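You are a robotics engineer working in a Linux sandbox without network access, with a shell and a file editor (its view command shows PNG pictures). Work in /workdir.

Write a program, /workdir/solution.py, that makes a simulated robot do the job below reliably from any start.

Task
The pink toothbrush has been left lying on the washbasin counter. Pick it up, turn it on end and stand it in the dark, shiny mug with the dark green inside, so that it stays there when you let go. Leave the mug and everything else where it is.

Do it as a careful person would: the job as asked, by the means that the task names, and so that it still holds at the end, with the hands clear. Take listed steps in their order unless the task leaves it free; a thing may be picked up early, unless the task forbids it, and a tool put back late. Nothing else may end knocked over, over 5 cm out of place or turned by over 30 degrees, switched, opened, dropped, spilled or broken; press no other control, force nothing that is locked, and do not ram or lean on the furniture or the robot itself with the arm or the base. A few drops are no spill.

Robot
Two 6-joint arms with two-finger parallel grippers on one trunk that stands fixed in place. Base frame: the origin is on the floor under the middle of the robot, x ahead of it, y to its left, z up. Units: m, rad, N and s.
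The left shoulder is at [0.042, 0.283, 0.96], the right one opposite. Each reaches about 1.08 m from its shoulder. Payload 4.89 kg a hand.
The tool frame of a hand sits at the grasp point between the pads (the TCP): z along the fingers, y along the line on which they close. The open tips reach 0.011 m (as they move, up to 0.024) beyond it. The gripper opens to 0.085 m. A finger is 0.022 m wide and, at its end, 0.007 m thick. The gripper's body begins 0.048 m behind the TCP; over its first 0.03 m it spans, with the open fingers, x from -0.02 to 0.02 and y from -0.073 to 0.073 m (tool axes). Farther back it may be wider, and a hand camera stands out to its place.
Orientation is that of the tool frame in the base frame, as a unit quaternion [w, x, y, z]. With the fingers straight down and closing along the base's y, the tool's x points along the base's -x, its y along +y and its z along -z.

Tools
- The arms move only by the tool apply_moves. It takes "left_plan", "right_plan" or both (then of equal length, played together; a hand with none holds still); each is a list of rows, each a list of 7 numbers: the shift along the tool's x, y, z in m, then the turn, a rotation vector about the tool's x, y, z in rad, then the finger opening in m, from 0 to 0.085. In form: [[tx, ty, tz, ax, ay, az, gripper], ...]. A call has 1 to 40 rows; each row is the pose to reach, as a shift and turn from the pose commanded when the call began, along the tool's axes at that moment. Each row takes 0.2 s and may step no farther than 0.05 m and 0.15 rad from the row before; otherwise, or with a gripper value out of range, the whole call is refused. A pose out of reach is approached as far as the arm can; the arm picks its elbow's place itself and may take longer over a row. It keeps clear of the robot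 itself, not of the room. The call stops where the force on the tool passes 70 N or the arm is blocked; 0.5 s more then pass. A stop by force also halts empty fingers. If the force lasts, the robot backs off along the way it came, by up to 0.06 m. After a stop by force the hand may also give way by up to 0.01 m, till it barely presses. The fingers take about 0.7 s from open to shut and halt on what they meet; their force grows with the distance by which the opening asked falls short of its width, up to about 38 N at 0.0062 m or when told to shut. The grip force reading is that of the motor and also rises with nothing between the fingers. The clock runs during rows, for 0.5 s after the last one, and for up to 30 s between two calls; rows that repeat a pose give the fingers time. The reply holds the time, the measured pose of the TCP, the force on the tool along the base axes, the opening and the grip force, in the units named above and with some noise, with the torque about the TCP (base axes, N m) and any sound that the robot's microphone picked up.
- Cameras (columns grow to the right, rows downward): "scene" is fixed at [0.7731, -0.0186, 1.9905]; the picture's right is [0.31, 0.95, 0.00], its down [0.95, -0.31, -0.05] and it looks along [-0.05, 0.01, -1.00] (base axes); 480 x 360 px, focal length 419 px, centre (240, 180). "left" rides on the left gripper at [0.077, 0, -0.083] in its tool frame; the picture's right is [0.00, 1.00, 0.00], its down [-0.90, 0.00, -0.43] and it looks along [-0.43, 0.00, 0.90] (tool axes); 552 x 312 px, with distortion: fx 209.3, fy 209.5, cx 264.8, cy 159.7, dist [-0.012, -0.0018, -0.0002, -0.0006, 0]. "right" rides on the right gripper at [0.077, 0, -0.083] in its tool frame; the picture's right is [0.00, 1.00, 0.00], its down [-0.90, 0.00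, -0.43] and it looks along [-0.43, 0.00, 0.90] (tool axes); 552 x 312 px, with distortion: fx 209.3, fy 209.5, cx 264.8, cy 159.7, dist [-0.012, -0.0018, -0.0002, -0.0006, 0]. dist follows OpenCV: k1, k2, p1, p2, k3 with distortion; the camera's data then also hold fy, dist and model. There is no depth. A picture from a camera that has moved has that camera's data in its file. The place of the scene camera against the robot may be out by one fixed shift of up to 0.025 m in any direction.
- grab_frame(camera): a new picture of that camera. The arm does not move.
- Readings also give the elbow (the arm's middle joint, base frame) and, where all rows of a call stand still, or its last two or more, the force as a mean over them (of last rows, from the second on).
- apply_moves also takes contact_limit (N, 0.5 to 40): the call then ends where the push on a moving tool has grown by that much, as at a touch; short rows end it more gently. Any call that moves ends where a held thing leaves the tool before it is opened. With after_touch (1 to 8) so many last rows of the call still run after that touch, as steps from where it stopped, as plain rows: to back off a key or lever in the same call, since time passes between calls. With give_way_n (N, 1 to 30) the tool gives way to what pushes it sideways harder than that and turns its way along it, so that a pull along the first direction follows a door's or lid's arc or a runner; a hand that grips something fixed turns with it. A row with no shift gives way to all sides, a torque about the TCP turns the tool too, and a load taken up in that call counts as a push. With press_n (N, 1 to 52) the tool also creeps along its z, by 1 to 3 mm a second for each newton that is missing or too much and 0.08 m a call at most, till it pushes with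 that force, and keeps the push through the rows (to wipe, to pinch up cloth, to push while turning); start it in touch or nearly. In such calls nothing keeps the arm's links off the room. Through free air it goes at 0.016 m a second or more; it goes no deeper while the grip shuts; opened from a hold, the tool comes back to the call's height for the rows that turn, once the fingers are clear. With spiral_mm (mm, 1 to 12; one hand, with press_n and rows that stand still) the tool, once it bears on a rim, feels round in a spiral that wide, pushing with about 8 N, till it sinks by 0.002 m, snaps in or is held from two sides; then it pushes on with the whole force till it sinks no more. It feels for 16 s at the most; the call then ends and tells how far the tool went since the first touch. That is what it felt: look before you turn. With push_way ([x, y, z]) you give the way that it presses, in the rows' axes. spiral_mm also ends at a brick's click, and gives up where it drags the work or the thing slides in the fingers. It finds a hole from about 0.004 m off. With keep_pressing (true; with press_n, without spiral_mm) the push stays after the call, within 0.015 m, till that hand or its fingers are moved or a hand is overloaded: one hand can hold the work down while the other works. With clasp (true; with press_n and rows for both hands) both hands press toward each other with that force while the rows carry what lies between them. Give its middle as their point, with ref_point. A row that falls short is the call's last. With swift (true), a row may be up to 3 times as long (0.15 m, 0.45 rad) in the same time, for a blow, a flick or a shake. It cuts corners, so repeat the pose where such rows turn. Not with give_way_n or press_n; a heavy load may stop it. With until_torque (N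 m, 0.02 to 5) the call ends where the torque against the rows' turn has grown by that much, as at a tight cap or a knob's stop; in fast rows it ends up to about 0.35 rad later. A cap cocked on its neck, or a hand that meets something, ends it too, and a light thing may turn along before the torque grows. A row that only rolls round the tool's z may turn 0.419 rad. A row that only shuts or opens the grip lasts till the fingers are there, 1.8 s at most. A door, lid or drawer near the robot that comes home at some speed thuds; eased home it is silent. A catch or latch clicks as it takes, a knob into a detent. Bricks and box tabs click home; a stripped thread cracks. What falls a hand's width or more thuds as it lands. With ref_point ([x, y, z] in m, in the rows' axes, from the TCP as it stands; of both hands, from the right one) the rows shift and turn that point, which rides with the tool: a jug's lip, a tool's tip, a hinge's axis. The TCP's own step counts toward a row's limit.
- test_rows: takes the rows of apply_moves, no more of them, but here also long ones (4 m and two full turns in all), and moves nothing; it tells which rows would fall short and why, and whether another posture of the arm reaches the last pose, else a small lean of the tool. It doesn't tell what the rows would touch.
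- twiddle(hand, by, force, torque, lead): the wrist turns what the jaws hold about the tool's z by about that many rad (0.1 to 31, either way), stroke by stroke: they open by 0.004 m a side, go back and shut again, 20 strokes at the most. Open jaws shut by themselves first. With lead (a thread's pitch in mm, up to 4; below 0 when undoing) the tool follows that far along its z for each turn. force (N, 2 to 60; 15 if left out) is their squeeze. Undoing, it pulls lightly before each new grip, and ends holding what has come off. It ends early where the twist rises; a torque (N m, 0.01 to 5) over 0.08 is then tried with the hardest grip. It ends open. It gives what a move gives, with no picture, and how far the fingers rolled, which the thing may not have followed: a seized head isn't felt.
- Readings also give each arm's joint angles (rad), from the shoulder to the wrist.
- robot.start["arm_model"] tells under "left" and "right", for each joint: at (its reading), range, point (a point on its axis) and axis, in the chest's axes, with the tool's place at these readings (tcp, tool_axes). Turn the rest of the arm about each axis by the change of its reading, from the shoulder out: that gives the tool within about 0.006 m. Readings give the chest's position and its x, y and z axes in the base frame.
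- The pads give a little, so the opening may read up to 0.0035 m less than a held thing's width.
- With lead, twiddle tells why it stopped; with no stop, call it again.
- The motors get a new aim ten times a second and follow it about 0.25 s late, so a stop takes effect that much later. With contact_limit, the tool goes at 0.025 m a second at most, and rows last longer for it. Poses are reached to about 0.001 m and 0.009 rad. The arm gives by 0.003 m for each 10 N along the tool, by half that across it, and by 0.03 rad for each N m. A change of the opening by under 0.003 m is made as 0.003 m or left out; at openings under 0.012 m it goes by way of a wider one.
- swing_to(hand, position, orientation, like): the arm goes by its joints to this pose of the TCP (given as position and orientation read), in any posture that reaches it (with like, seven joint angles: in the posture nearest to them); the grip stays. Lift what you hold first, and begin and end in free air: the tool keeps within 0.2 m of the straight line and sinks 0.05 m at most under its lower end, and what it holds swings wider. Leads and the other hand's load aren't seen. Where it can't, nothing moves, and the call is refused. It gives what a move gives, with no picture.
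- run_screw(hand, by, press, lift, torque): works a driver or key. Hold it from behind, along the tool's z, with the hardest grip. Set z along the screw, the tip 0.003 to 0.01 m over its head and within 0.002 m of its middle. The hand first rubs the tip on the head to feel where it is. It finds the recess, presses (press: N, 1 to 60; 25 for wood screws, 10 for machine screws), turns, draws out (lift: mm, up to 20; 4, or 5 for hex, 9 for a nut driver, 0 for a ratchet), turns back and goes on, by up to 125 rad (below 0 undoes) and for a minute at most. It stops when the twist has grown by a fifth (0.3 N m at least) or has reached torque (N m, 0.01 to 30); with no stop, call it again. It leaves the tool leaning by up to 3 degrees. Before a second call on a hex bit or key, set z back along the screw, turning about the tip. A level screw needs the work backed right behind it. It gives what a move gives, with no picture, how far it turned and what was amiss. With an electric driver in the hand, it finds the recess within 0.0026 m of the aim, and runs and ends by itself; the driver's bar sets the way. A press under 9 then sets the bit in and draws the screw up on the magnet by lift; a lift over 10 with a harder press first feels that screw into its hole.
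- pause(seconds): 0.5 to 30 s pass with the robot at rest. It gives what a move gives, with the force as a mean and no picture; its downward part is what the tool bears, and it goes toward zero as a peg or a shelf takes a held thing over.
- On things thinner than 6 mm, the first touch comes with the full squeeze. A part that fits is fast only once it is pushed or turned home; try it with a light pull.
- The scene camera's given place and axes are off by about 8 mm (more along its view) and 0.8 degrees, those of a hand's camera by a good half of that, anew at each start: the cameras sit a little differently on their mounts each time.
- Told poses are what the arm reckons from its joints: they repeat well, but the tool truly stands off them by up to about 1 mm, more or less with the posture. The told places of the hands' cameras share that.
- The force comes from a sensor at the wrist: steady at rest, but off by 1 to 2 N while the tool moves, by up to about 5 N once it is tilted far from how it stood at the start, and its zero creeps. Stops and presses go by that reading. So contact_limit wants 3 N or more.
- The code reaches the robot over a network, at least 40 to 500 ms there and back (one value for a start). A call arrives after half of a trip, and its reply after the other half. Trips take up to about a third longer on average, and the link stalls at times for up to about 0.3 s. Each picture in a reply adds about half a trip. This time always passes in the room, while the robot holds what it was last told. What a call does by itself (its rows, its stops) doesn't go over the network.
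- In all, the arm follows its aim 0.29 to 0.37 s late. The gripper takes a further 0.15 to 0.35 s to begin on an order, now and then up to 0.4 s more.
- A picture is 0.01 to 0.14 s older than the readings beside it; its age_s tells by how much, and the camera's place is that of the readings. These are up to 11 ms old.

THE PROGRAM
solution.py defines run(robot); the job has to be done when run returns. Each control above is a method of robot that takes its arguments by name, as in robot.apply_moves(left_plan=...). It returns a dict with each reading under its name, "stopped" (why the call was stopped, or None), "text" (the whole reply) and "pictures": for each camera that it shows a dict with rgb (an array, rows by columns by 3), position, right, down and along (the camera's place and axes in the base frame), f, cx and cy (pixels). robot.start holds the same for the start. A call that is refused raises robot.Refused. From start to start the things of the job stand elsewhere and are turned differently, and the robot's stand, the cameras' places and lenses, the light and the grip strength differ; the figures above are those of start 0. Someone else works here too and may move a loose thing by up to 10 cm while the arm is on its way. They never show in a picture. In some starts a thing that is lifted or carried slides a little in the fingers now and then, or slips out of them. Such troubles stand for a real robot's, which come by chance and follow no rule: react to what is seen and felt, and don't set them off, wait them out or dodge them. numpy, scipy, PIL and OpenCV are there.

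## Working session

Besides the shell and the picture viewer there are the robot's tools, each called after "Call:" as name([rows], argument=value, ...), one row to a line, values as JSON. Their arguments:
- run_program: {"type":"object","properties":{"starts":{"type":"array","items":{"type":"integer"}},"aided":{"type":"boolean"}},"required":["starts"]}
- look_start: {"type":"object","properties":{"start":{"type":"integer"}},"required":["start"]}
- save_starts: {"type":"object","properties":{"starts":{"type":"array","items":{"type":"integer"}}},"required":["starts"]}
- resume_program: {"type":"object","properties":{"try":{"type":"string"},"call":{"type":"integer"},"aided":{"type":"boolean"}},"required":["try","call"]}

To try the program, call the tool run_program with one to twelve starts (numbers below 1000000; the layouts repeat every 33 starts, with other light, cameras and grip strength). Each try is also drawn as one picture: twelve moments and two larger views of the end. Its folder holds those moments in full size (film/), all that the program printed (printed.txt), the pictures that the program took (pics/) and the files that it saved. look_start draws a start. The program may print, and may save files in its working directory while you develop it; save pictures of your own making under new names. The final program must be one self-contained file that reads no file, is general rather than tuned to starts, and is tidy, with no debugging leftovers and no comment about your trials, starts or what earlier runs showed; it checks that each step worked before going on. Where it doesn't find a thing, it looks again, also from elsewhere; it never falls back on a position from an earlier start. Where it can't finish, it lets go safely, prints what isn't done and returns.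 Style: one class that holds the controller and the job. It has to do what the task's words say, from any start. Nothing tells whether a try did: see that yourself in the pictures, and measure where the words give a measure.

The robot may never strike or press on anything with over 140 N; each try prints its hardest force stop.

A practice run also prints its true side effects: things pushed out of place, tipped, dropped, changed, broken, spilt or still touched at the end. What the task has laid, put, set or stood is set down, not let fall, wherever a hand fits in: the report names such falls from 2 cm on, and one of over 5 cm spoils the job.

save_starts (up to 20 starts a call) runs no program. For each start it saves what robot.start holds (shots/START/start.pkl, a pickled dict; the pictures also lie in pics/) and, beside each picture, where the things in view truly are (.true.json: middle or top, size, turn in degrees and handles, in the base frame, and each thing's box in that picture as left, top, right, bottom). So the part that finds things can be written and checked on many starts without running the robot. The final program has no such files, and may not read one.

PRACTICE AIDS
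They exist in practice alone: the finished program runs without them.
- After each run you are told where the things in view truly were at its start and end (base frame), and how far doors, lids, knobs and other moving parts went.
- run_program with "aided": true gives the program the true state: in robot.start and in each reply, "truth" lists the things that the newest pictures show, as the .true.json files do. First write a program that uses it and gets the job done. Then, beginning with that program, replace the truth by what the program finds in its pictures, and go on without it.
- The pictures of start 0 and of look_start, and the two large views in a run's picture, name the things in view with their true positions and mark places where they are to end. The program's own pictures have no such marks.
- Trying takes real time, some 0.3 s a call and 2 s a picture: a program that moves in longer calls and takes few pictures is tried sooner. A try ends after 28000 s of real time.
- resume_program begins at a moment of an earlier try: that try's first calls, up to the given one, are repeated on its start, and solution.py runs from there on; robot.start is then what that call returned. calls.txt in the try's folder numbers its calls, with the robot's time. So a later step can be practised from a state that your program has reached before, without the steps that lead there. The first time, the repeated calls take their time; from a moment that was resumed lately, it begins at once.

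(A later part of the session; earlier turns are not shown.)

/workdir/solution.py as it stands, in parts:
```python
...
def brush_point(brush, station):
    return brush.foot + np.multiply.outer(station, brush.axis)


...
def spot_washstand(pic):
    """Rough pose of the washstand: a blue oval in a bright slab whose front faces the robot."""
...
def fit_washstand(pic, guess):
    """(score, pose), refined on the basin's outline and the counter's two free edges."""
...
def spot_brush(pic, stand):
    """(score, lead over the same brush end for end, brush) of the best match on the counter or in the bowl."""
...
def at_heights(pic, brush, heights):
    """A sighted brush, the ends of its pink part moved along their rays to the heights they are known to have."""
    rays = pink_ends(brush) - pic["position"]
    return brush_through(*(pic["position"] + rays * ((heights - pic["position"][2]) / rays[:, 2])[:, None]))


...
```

Call:
run_program(starts=[661,663,666,669,670,671,672,674,681,683,684,687])

```text
start 661: the program ran to its end; ended at 103 s after 59 calls; force stops 0; side effects: none; picture: runs/014_start661/film.png
truly, at the start (base frame, m): toothbrush middle [0.554, -0.271, 0.844], turned -32.0 degrees; tooth mug middle [1.079, 0.167, 0.887], turned 135.0 degrees; hair oil vial middle [0.826, -0.491, 0.976], turned 135.0 degrees; toothbrush dish middle [0.762, -0.451, 0.859], turned -141.0 degrees; hair oil vial middle [0.847, -0.47, 0.976], turned 105.0 degrees
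truly, at the end (base frame, m): toothbrush middle [1.055, 0.172, 0.915], turned 179.0 degrees; tooth mug middle [1.079, 0.167, 0.887], turned 135.0 degrees; bleach bottle cap middle [0.406, -0.813, 1.113], turned -165.0 degrees; bath cleaner bottle cap middle [0.527, -0.678, 1.058], turned -150.0 degrees; tile cleaner trigger middle [0.533, -0.737, 1.059], turned to -0.0 degrees (shut 0.0, open 22.0); bleach bottle middle [0.406, -0.813, 0.974], turned -165.0 degrees; bath cleaner bottle middle [0.527, -0.678, 0.946], turned -150.0 degrees; tile cleaner spray middle [0.513, -0.757, 0.97], turned -135.0 degrees
truly, parts that move: basin tap turns from 0 (shut) to 28 (open) degrees: -0 at the start, -0 to -0 on the way, -0 at the end; vanity top drawer slides from 0 (shut) to 160 (open) mm: 0 at the start, 0 to 0 on the way, 0 at the end; third hair clip jaw turns from 0 (shut) to 45 (open) degrees: -0 at the start, -0 to -0 on the way, -0 at the end; second hair clip jaw turns from 0 (shut) to 45 (open) degrees: -0 at the start, -0 to -0 on the way, -0 at the end; hair clip jaw turns from 0 (shut) to 45 (open) degrees: -0 at the start, -0 to -0 on the way, -0 at the end; tile cleaner trigger turns from 0 (shut) to 22 (open) degrees: -0 at the start, -0 to -0 on the way, -0 at the end
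The toothbrush stands in the mug.

start 663: the program ran to its end; ended at 100 s after 58 calls; force stops 0; side effects: none; picture: runs/014_start663/film.png
truly, at the start (base frame, m): toothbrush middle [0.662, -0.245, 0.844], turned -89.0 degrees; tooth mug middle [1.079, 0.238, 0.887], turned 135.0 degrees; bath cleaner bottle cap middle [0.527, -0.607, 1.058], turned -150.0 degrees
truly, at the end (base frame, m): toothbrush middle [1.055, 0.244, 0.915], turned 179.0 degrees; tooth mug middle [1.079, 0.238, 0.887], turned 135.0 degrees; bleach bottle cap middle [0.406, -0.742, 1.113], turned -165.0 degrees; bath cleaner bottle cap middle [0.527, -0.607, 1.058], turned -150.0 degrees; tile cleaner trigger middle [0.533, -0.666, 1.059], turned to -0.0 degrees (shut 0.0, open 22.0); bleach bottle middle [0.406, -0.742, 0.974], turned -165.0 degrees; tile cleaner spray middle [0.513, -0.686, 0.97], turned -135.0 degrees; bath cleaner bottle middle [0.527, -0.607, 0.946], turned -150.0 degrees
truly, parts that move: tile cleaner trigger turns from 0 (shut) to 22 (open) degrees: -0 at the start, -0 to -0 on the way, -0 at the end; basin tap turns from 0 (shut) to 28 (open) degrees: -0 at the start, -0 to -0 on the way, -0 at the end; vanity top drawer slides from 0 (shut) to 160 (open) mm: 0 at the start, 0 to 0 on the way, 0 at the end; second hair clip jaw turns from 0 (shut) to 45 (open) degrees: -0 at the start, -0 to -0 on the way, -0 at the end; third hair clip jaw turns from 0 (shut) to 45 (open) degrees: -0 at the start, -0 to -0 on the way, -0 at the end
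The toothbrush stands in the mug.

start 666: the program ran to its end; ended at 60 s after 33 calls; force stops 0; side effects: none; picture: runs/014_start666/film.png
truly, at the start (base frame, m): toothbrush middle [0.56, -0.184, 0.844], turned 14.0 degrees; tooth mug middle [1.079, 0.238, 0.887], turned 135.0 degrees
truly, at the end (base frame, m): toothbrush middle [1.055, 0.237, 0.915], turned 179.0 degrees; tooth mug middle [1.079, 0.238, 0.887], turned 135.0 degrees; bleach bottle cap middle [0.406, -0.742, 1.113], turned -165.0 degrees; bath cleaner bottle cap middle [0.527, -0.607, 1.058], turned -150.0 degrees; tile cleaner trigger middle [0.533, -0.666, 1.059], turned to -0.0 degrees (shut 0.0, open 22.0); bleach bottle middle [0.406, -0.742, 0.974], turned -165.0 degrees; tile cleaner spray middle [0.513, -0.686, 0.97], turned -135.0 degrees; bath cleaner bottle middle [0.527, -0.607, 0.946], turned -150.0 degrees
truly, parts that move: basin tap turns from 0 (shut) to 28 (open) degrees: -0 at the start, -0 to -0 on the way, -0 at the end; vanity top drawer slides from 0 (shut) to 160 (open) mm: 0 at the start, 0 to 0 on the way, 0 at the end; third hair clip jaw turns from 0 (shut) to 45 (open) degrees: -0 at the start, -0 to -0 on the way, -0 at the end; tile cleaner trigger turns from 0 (shut) to 22 (open) degrees: -0 at the start, -0 to -0 on the way, -0 at the end
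The toothbrush stands in the mug.

start 669: the program ran to its end; ended at 57 s after 32 calls; force stops 0; side effects: none; picture: runs/014_start669/film.png
truly, at the start (base frame, m): toothbrush middle [0.535, -0.139, 0.844], turned 64.0 degrees; tooth mug middle [1.008, 0.238, 0.887], turned 135.0 degrees; hair oil vial middle [0.824, -0.351, 0.976], turned 75.0 degrees; toothbrush dish middle [0.692, -0.38, 0.859], turned -141.0 degrees; hair oil vial middle [0.846, -0.33, 0.976], turned 45.0 degrees; hair oil vial middle [0.873, -0.302, 0.976], turned 15.0 degrees; hair oil vial middle [0.902, -0.273, 0.976], turned -15.0 degrees; hair oil vial middle [0.927, -0.248, 0.976], turned -45.0 degrees
truly, at the end (base frame, m): toothbrush middle [0.988, 0.24, 0.916], turned 175.0 degrees; tooth mug middle [1.008, 0.238, 0.887], turned 135.0 degrees; bleach bottle cap middle [0.335, -0.742, 1.113], turned -165.0 degrees; bath cleaner bottle cap middle [0.456, -0.607, 1.058], turned -150.0 degrees; tile cleaner trigger middle [0.463, -0.666, 1.059], turned to -0.0 degrees (shut 0.0, open 22.0); bleach bottle middle [0.335, -0.742, 0.974], turned -165.0 degrees; tile cleaner spray middle [0.443, -0.686, 0.97], turned -135.0 degrees; bath cleaner bottle middle [0.456, -0.607, 0.946], turned -150.0 degrees; full flush button middle [0.354, -0.65, 0.837], slid to -0.0 (shut 0.0, open 0.008)
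truly, parts that move: full flush button slides from 0 (shut) to 8 (open) mm: -0 at the start, -0 to -0 on the way, -0 at the end; basin tap turns from 0 (shut) to 28 (open) degrees: -0 at the start, -0 to -0 on the way, -0 at the end; vanity top drawer slides from 0 (shut) to 160 (open) mm: 0 at the start, 0 to 0 on the way, 0 at the end; hair clip jaw turns from 0 (shut) to 45 (open) degrees: -0 at the start, -0 to -0 on the way, -0 at the end; tile cleaner trigger turns from 0 (shut) to 22 (open) degrees: -0 at the start, -0 to -0 on the way, -0 at the end
The toothbrush stands in the mug.

start 670: the program ran to its end; ended at 124 s after 78 calls; force stops 0; side effects: none; picture: runs/014_start670/film.png
truly, at the start (base frame, m): toothbrush middle [0.606, -0.284, 0.844], turned -69.0 degrees; tooth mug middle [1.079, 0.238, 0.887], turned 135.0 degrees; bath cleaner bottle cap middle [0.527, -0.607, 1.058], turned -150.0 degrees; hair oil vial middle [0.826, -0.42, 0.976], turned 135.0 degrees
truly, at the end (base frame, m): toothbrush middle [1.055, 0.242, 0.915], turned 178.0 degrees; tooth mug middle [1.079, 0.238, 0.887], turned 135.0 degrees; bleach bottle cap middle [0.406, -0.742, 1.113], turned -165.0 degrees; bath cleaner bottle cap middle [0.527, -0.607, 1.058], turned -150.0 degrees; tile cleaner trigger middle [0.533, -0.666, 1.059], turned to -0.0 degrees (shut 0.0, open 22.0); bleach bottle middle [0.406, -0.742, 0.974], turned -165.0 degrees; tile cleaner spray middle [0.513, -0.686, 0.97], turned -135.0 degrees; bath cleaner bottle middle [0.527, -0.607, 0.946], turned -150.0 degrees
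truly, parts that move: basin tap turns from 0 (shut) to 28 (open) degrees: -0 at the start, -0 to -0 on the way, -0 at the end; vanity top drawer slides from 0 (shut) to 160 (open) mm: 0 at the start, 0 to 0 on the way, 0 at the end; second hair clip jaw turns from 0 (shut) to 45 (open) degrees: -0 at the start, -0 to -0 on the way, -0 at the end; tile cleaner trigger turns from 0 (shut) to 22 (open) degrees: -0 at the start, -0 to -0 on the way, -0 at the end
Setback: the brush has slipped out of the fingers.
The toothbrush stands in the mug.

start 671: the program ran to its end; ended at 65 s after 34 calls; force stops 0; side effects: none; picture: runs/014_start671/film.png
truly, at the start (base frame, m): toothbrush middle [0.274, -0.494, 0.844], turned 65.0 degrees; tooth mug middle [0.981, -0.545, 0.887], turned 90.0 degrees; bath cleaner bottle middle [-0.007, -0.752, 0.946], turned 165.0 degrees; hair oil vial middle [0.337, -0.831, 0.976], turned 90.0 degrees; hair oil vial middle [0.367, -0.831, 0.976], turned 60.0 degrees; hair oil vial middle [0.434, -0.831, 0.976], turned 30.0 degrees; toothbrush dish middle [0.32, -0.758, 0.859], turned 174.0 degrees; hair oil vial middle [0.465, -0.831, 0.976], turned 0.0 degrees; bleach bottle middle [-0.188, -0.762, 0.974], turned 150.0 degrees
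truly, at the end (base frame, m): toothbrush middle [0.96, -0.534, 0.915], turned 151.0 degrees; tooth mug middle [0.981, -0.545, 0.887], turned 90.0 degrees
truly, parts that move: basin tap turns from 0 (shut) to 28 (open) degrees: -0 at the start, -0 to -0 on the way, -0 at the end; vanity top drawer slides from 0 (shut) to 160 (open) mm: 0 at the start, 0 to 0 on the way, 0 at the end; second hair clip jaw turns from 0 (shut) to 45 (open) degrees: -0 at the start, -0 to -0 on the way, -0 at the end; third hair clip jaw turns from 0 (shut) to 45 (open) degrees: -0 at the start, -0 to -0 on the way, -0 at the end; hair clip jaw turns from 0 (shut) to 45 (open) degrees: -0 at the start, -0 to -0 on the way, -0 at the end
The toothbrush stands in the mug.

start 672: the program ran to its end; ended at 107 s after 58 calls; force stops 0; side effects: none; picture: runs/014_start672/film.png
truly, at the start (base frame, m): toothbrush middle [0.571, -0.122, 0.844], turned -56.0 degrees; tooth mug middle [1.044, 0.273, 0.887], turned 135.0 degrees
truly, at the end (base frame, m): toothbrush middle [1.021, 0.272, 0.917], turned -180.0 degrees; tooth mug middle [1.044, 0.273, 0.887], turned 135.0 degrees; bleach bottle cap middle [0.371, -0.707, 1.113], turned -165.0 degrees; bath cleaner bottle cap middle [0.491, -0.572, 1.058], turned -150.0 degrees; tile cleaner trigger middle [0.498, -0.631, 1.059], turned to -0.0 degrees (shut 0.0, open 22.0); bleach bottle middle [0.371, -0.707, 0.974], turned -165.0 degrees; tile cleaner spray middle [0.478, -0.651, 0.97], turned -135.0 degrees; bath cleaner bottle middle [0.491, -0.572, 0.946], turned -150.0 degrees
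truly, parts that move: half flush button slides from 0 (shut) to 8 (open) mm: -0 at the start, -0 to -0 on the way, -0 at the end; basin tap turns from 0 (shut) to 28 (open) degrees: -0 at the start, -0 to -0 on the way, -0 at the end; vanity top drawer slides from 0 (shut) to 160 (open) mm: 0 at the start, 0 to 0 on the way, 0 at the end; third hair clip jaw turns from 0 (shut) to 45 (open) degrees: -0 at the start, -0 to -0 on the way, -0 at the end; second hair clip jaw turns from 0 (shut) to 45 (open) degrees: -0 at the start, -0 to -0 on the way, -0 at the end; hair clip jaw turns from 0 (shut) to 45 (open) degrees: -0 at the start, -0 to -0 on the way, -0 at the end; tile cleaner trigger turns from 0 (shut) to 22 (open) degrees: -0 at the start, -0 to -0 on the way, -0 at the end
The toothbrush stands in the mug.

start 674: the program ran to its end; ended at 77 s after 48 calls; force stops 0; side effects: none; picture: runs/014_start674/film.png
truly, at the start (base frame, m): toothbrush middle [0.564, -0.202, 0.844], turned 26.0 degrees; tooth mug middle [1.079, 0.238, 0.887], turned 135.0 degrees
truly, at the end (base frame, m): toothbrush middle [1.056, 0.244, 0.917], turned 177.0 degrees; tooth mug middle [1.079, 0.238, 0.887], turned 135.0 degrees; bleach bottle cap middle [0.406, -0.742, 1.113], turned -165.0 degrees; bath cleaner bottle cap middle [0.527, -0.607, 1.058], turned -150.0 degrees; tile cleaner trigger middle [0.533, -0.666, 1.059], turned to -0.0 degrees (shut 0.0, open 22.0); bleach bottle middle [0.406, -0.742, 0.974], turned -165.0 degrees; tile cleaner spray middle [0.513, -0.686, 0.97], turned -135.0 degrees; bath cleaner bottle middle [0.527, -0.607, 0.946], turned -150.0 degrees
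truly, parts that move: basin tap turns from 0 (shut) to 28 (open) degrees: -0 at the start, -0 to -0 on the way, -0 at the end; vanity top drawer slides from 0 (shut) to 160 (open) mm: 0 at the start, 0 to 0 on the way, 0 at the end; third hair clip jaw turns from 0 (shut) to 45 (open) degrees: -0 at the start, -0 to -0 on the way, -0 at the end; second hair clip jaw turns from 0 (shut) to 45 (open) degrees: -0 at the start, -0 to -0 on the way, -0 at the end; tile cleaner trigger turns from 0 (shut) to 22 (open) degrees: -0 at the start, -0 to -0 on the way, -0 at the end
Setback: the fingers did not close on the brush.
The toothbrush stands in the mug.

start 681: the program ran to its end; ended at 66 s after 32 calls; force stops 0; side effects: none; picture: runs/014_start681/film.png
truly, at the start (base frame, m): toothbrush middle [0.56, -0.242, 0.844], turned 21.0 degrees; tooth mug middle [1.079, 0.167, 0.887], turned 135.0 degrees
truly, at the end (base frame, m): toothbrush middle [1.056, 0.173, 0.917], turned 180.0 degrees; tooth mug middle [1.079, 0.167, 0.887], turned 135.0 degrees; bleach bottle cap middle [0.406, -0.813, 1.113], turned -165.0 degrees; bath cleaner bottle cap middle [0.527, -0.678, 1.058], turned -150.0 degrees; tile cleaner trigger middle [0.533, -0.737, 1.059], turned to -0.0 degrees (shut 0.0, open 22.0); bleach bottle middle [0.406, -0.813, 0.974], turned -165.0 degrees; bath cleaner bottle middle [0.527, -0.678, 0.946], turned -150.0 degrees; tile cleaner spray middle [0.513, -0.757, 0.97], turned -135.0 degrees
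truly, parts that move: basin tap turns from 0 (shut) to 28 (open) degrees: -0 at the start, -0 to -0 on the way, -0 at the end; vanity top drawer slides from 0 (shut) to 160 (open) mm: 0 at the start, 0 to 0 on the way, 0 at the end; third hair clip jaw turns from 0 (shut) to 45 (open) degrees: -0 at the start, -0 to -0 on the way, -0 at the end; tile cleaner trigger turns from 0 (shut) to 22 (open) degrees: -0 at the start, -0 to -0 on the way, -0 at the end
The toothbrush stands in the mug.

start 683: the program ran to its end; ended at 78 s after 48 calls; force stops 0; side effects: none; picture: runs/014_start683/film.png
truly, at the start (base frame, m): toothbrush middle [0.653, -0.294, 0.844], turned 84.0 degrees; tooth mug middle [1.079, 0.238, 0.887], turned 135.0 degrees; hair oil vial middle [0.826, -0.42, 0.976], turned 135.0 degrees; hair oil vial middle [0.847, -0.399, 0.976], turned 105.0 degrees; toothbrush dish middle [0.762, -0.38, 0.859], turned -141.0 degrees
truly, at the end (base frame, m): toothbrush middle [1.056, 0.24, 0.917], turned 176.0 degrees; tooth mug middle [1.079, 0.238, 0.887], turned 135.0 degrees; bleach bottle cap middle [0.406, -0.742, 1.113], turned -165.0 degrees; bath cleaner bottle cap middle [0.527, -0.607, 1.058], turned -150.0 degrees; tile cleaner trigger middle [0.533, -0.666, 1.059], turned to -0.0 degrees (shut 0.0, open 22.0); bleach bottle middle [0.406, -0.742, 0.974], turned -165.0 degrees; tile cleaner spray middle [0.513, -0.686, 0.97], turned -135.0 degrees; bath cleaner bottle middle [0.527, -0.607, 0.946], turned -150.0 degrees
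truly, parts that move: basin tap turns from 0 (shut) to 28 (open) degrees: -0 at the start, -0 to -0 on the way, -0 at the end; vanity top drawer slides from 0 (shut) to 160 (open) mm: 0 at the start, 0 to 0 on the way, 0 at the end; tile cleaner trigger turns from 0 (shut) to 22 (open) degrees: -0 at the start, -0 to -0 on the way, -0 at the end
Setback: something is in the fingers' way.
The toothbrush stands in the mug.

start 684: the program ran to its end; ended at 61 s after 35 calls; force stops 0; side effects: none; picture: runs/014_start684/film.png
truly, at the start (base frame, m): toothbrush middle [0.572, -0.238, 0.844], turned 69.0 degrees; tooth mug middle [1.044, 0.202, 0.887], turned 135.0 degrees; bath cleaner bottle cap middle [0.491, -0.643, 1.058], turned -150.0 degrees; hair oil vial middle [0.791, -0.455, 0.976], turned 135.0 degrees; hair oil vial middle [0.812, -0.434, 0.976], turned 105.0 degrees
truly, at the end (base frame, m): toothbrush middle [1.02, 0.206, 0.915], turned 176.0 degrees; tooth mug middle [1.044, 0.202, 0.887], turned 135.0 degrees; bleach bottle cap middle [0.371, -0.778, 1.113], turned -165.0 degrees; bath cleaner bottle cap middle [0.491, -0.643, 1.058], turned -150.0 degrees; tile cleaner trigger middle [0.498, -0.701, 1.059], turned to -0.0 degrees (shut 0.0, open 22.0); bleach bottle middle [0.371, -0.778, 0.974], turned -165.0 degrees; bath cleaner bottle middle [0.491, -0.643, 0.946], turned -150.0 degrees; tile cleaner spray middle [0.478, -0.721, 0.97], turned -135.0 degrees
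truly, parts that move: basin tap turns from 0 (shut) to 28 (open) degrees: -0 at the start, -0 to -0 on the way, -0 at the end; vanity top drawer slides from 0 (shut) to 160 (open) mm: 0 at the start, 0 to 0 on the way, 0 at the end; tile cleaner trigger turns from 0 (shut) to 22 (open) degrees: -0 at the start, -0 to -0 on the way, -0 at the end
The toothbrush stands in the mug.

start 687: the program ran to its end; ended at 66 s after 34 calls; force stops 0; side effects: none; picture: runs/014_start687/film.png
truly, at the start (base frame, m): toothbrush middle [0.643, -0.27, 0.844], turned 151.0 degrees; tooth mug middle [1.044, 0.202, 0.887], turned 135.0 degrees; hair oil vial middle [0.791, -0.455, 0.976], turned 135.0 degrees; hair oil vial middle [0.812, -0.434, 0.976], turned 105.0 degrees; bath cleaner bottle cap middle [0.491, -0.643, 1.058], turned -150.0 degrees; hair oil vial middle [0.859, -0.387, 0.976], turned 75.0 degrees
truly, at the end (base frame, m): toothbrush middle [1.02, 0.207, 0.915], turned -179.0 degrees; tooth mug middle [1.044, 0.202, 0.887], turned 135.0 degrees; bleach bottle cap middle [0.371, -0.778, 1.113], turned -165.0 degrees; bath cleaner bottle cap middle [0.491, -0.643, 1.058], turned -150.0 degrees; tile cleaner trigger middle [0.498, -0.701, 1.059], turned to -0.0 degrees (shut 0.0, open 22.0); bleach bottle middle [0.371, -0.778, 0.974], turned -165.0 degrees; bath cleaner bottle middle [0.491, -0.643, 0.946], turned -150.0 degrees; tile cleaner spray middle [0.478, -0.721, 0.97], turned -135.0 degrees
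truly, parts that move: tile cleaner trigger turns from 0 (shut) to 22 (open) degrees: -0 at the start, -0 to -0 on the way, -0 at the end; basin tap turns from 0 (shut) to 28 (open) degrees: -0 at the start, -0 to -0 on the way, -0 at the end; vanity top drawer slides from 0 (shut) to 160 (open) mm: 0 at the start, 0 to 0 on the way, 0 at the end
The toothbrush stands in the mug.
```

```bash
cd /workdir && OMP_NUM_THREADS=1 python3 - <<'E'
import glob,cv2,numpy as np,json,sys,os
sys.path.insert(0,'/workdir')
import solution as S
np.set_printoptions(precision=3,suppress=True)
ims=[]
for d in sorted(glob.glob('runs/01[34]_*')):
    im=cv2.imread(sorted(glob.glob(d+'/pics/*.png'))[-1])[20:200,170:370].copy()
    cv2.putText(im,d[-3:],(4,18),0,0.6,(0,255,255),2); ims.append(im)
ims+=[np.zeros_like(ims[0])]*2
cv2.imwrite('dev/ends014.png',np.vstack([np.hstack(ims[i:i+5]) for i in (0,5,10)]))
def load(p):
    pic=json.load(open(p[:-4]+'.json')); pic={k:(np.array(v) if isinstance(v,list) else v) for k,v in pic.items()}
    pic['rgb']=cv2.imread(p)[...,::-1].copy(); return pic
for s in (674,683):
    ps=[p for p in sorted(glob.glob(f'runs/014_start{s}/pics/*.png')) if not os.path.basename(p).startswith('000') and 'scene' not in p]
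    pic=load(ps[0]); _,st=S.fit_washstand(pic,S.spot_washstand(pic))
    for p in ps[2:8]:
        pic=load(p); sc,_,b=S.spot_brush(pic,st); b=S.at_heights(pic,b,0.842)
        print(s,os.path.basename(p),round(sc,2),S.brush_point(b,0.092)[:2])
E
cmp solution.py runs/014_start687/solution.py && echo unchanged; grep -niE "dbg|open\(|truth|pickle|trial[^s]|start [0-9]" solution.py; grep -n "print(" solution.py
```

```text
674 008_left.png 0.98 [ 0.556 -0.201]
674 011_left.png 0.99 [ 0.563 -0.202]
674 022_left.png 0.68 [ 0.569 -0.162]
674 025_left.png 0.98 [ 0.574 -0.159]
674 026_left.png 0.97 [ 0.573 -0.16 ]
674 027_left.png 0.98 [ 0.574 -0.159]
683 008_left.png 0.96 [ 0.654 -0.3  ]
683 012_left.png 0.97 [ 0.655 -0.293]
683 019_left.png 0.71 [ 0.629 -0.274]
683 024_left.png 0.97 [ 0.633 -0.251]
683 025_left.png 0.96 [ 0.632 -0.252]
683 026_left.png 0.96 [ 0.632 -0.251]
unchanged
1157:            print(f"Setback: {setback}.")
1176:        print("The toothbrush stands in the mug." if done
```

View /workdir/dev/ends014.png

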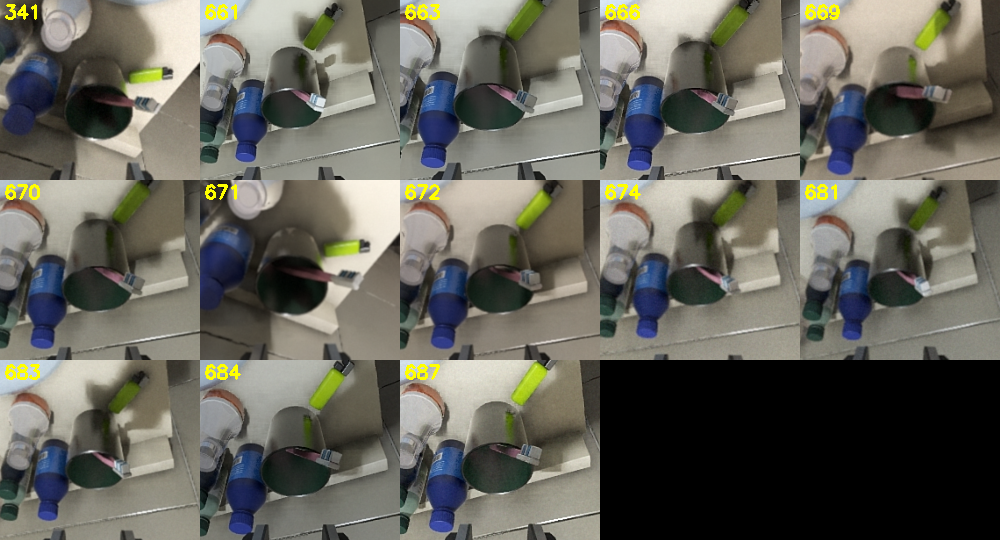

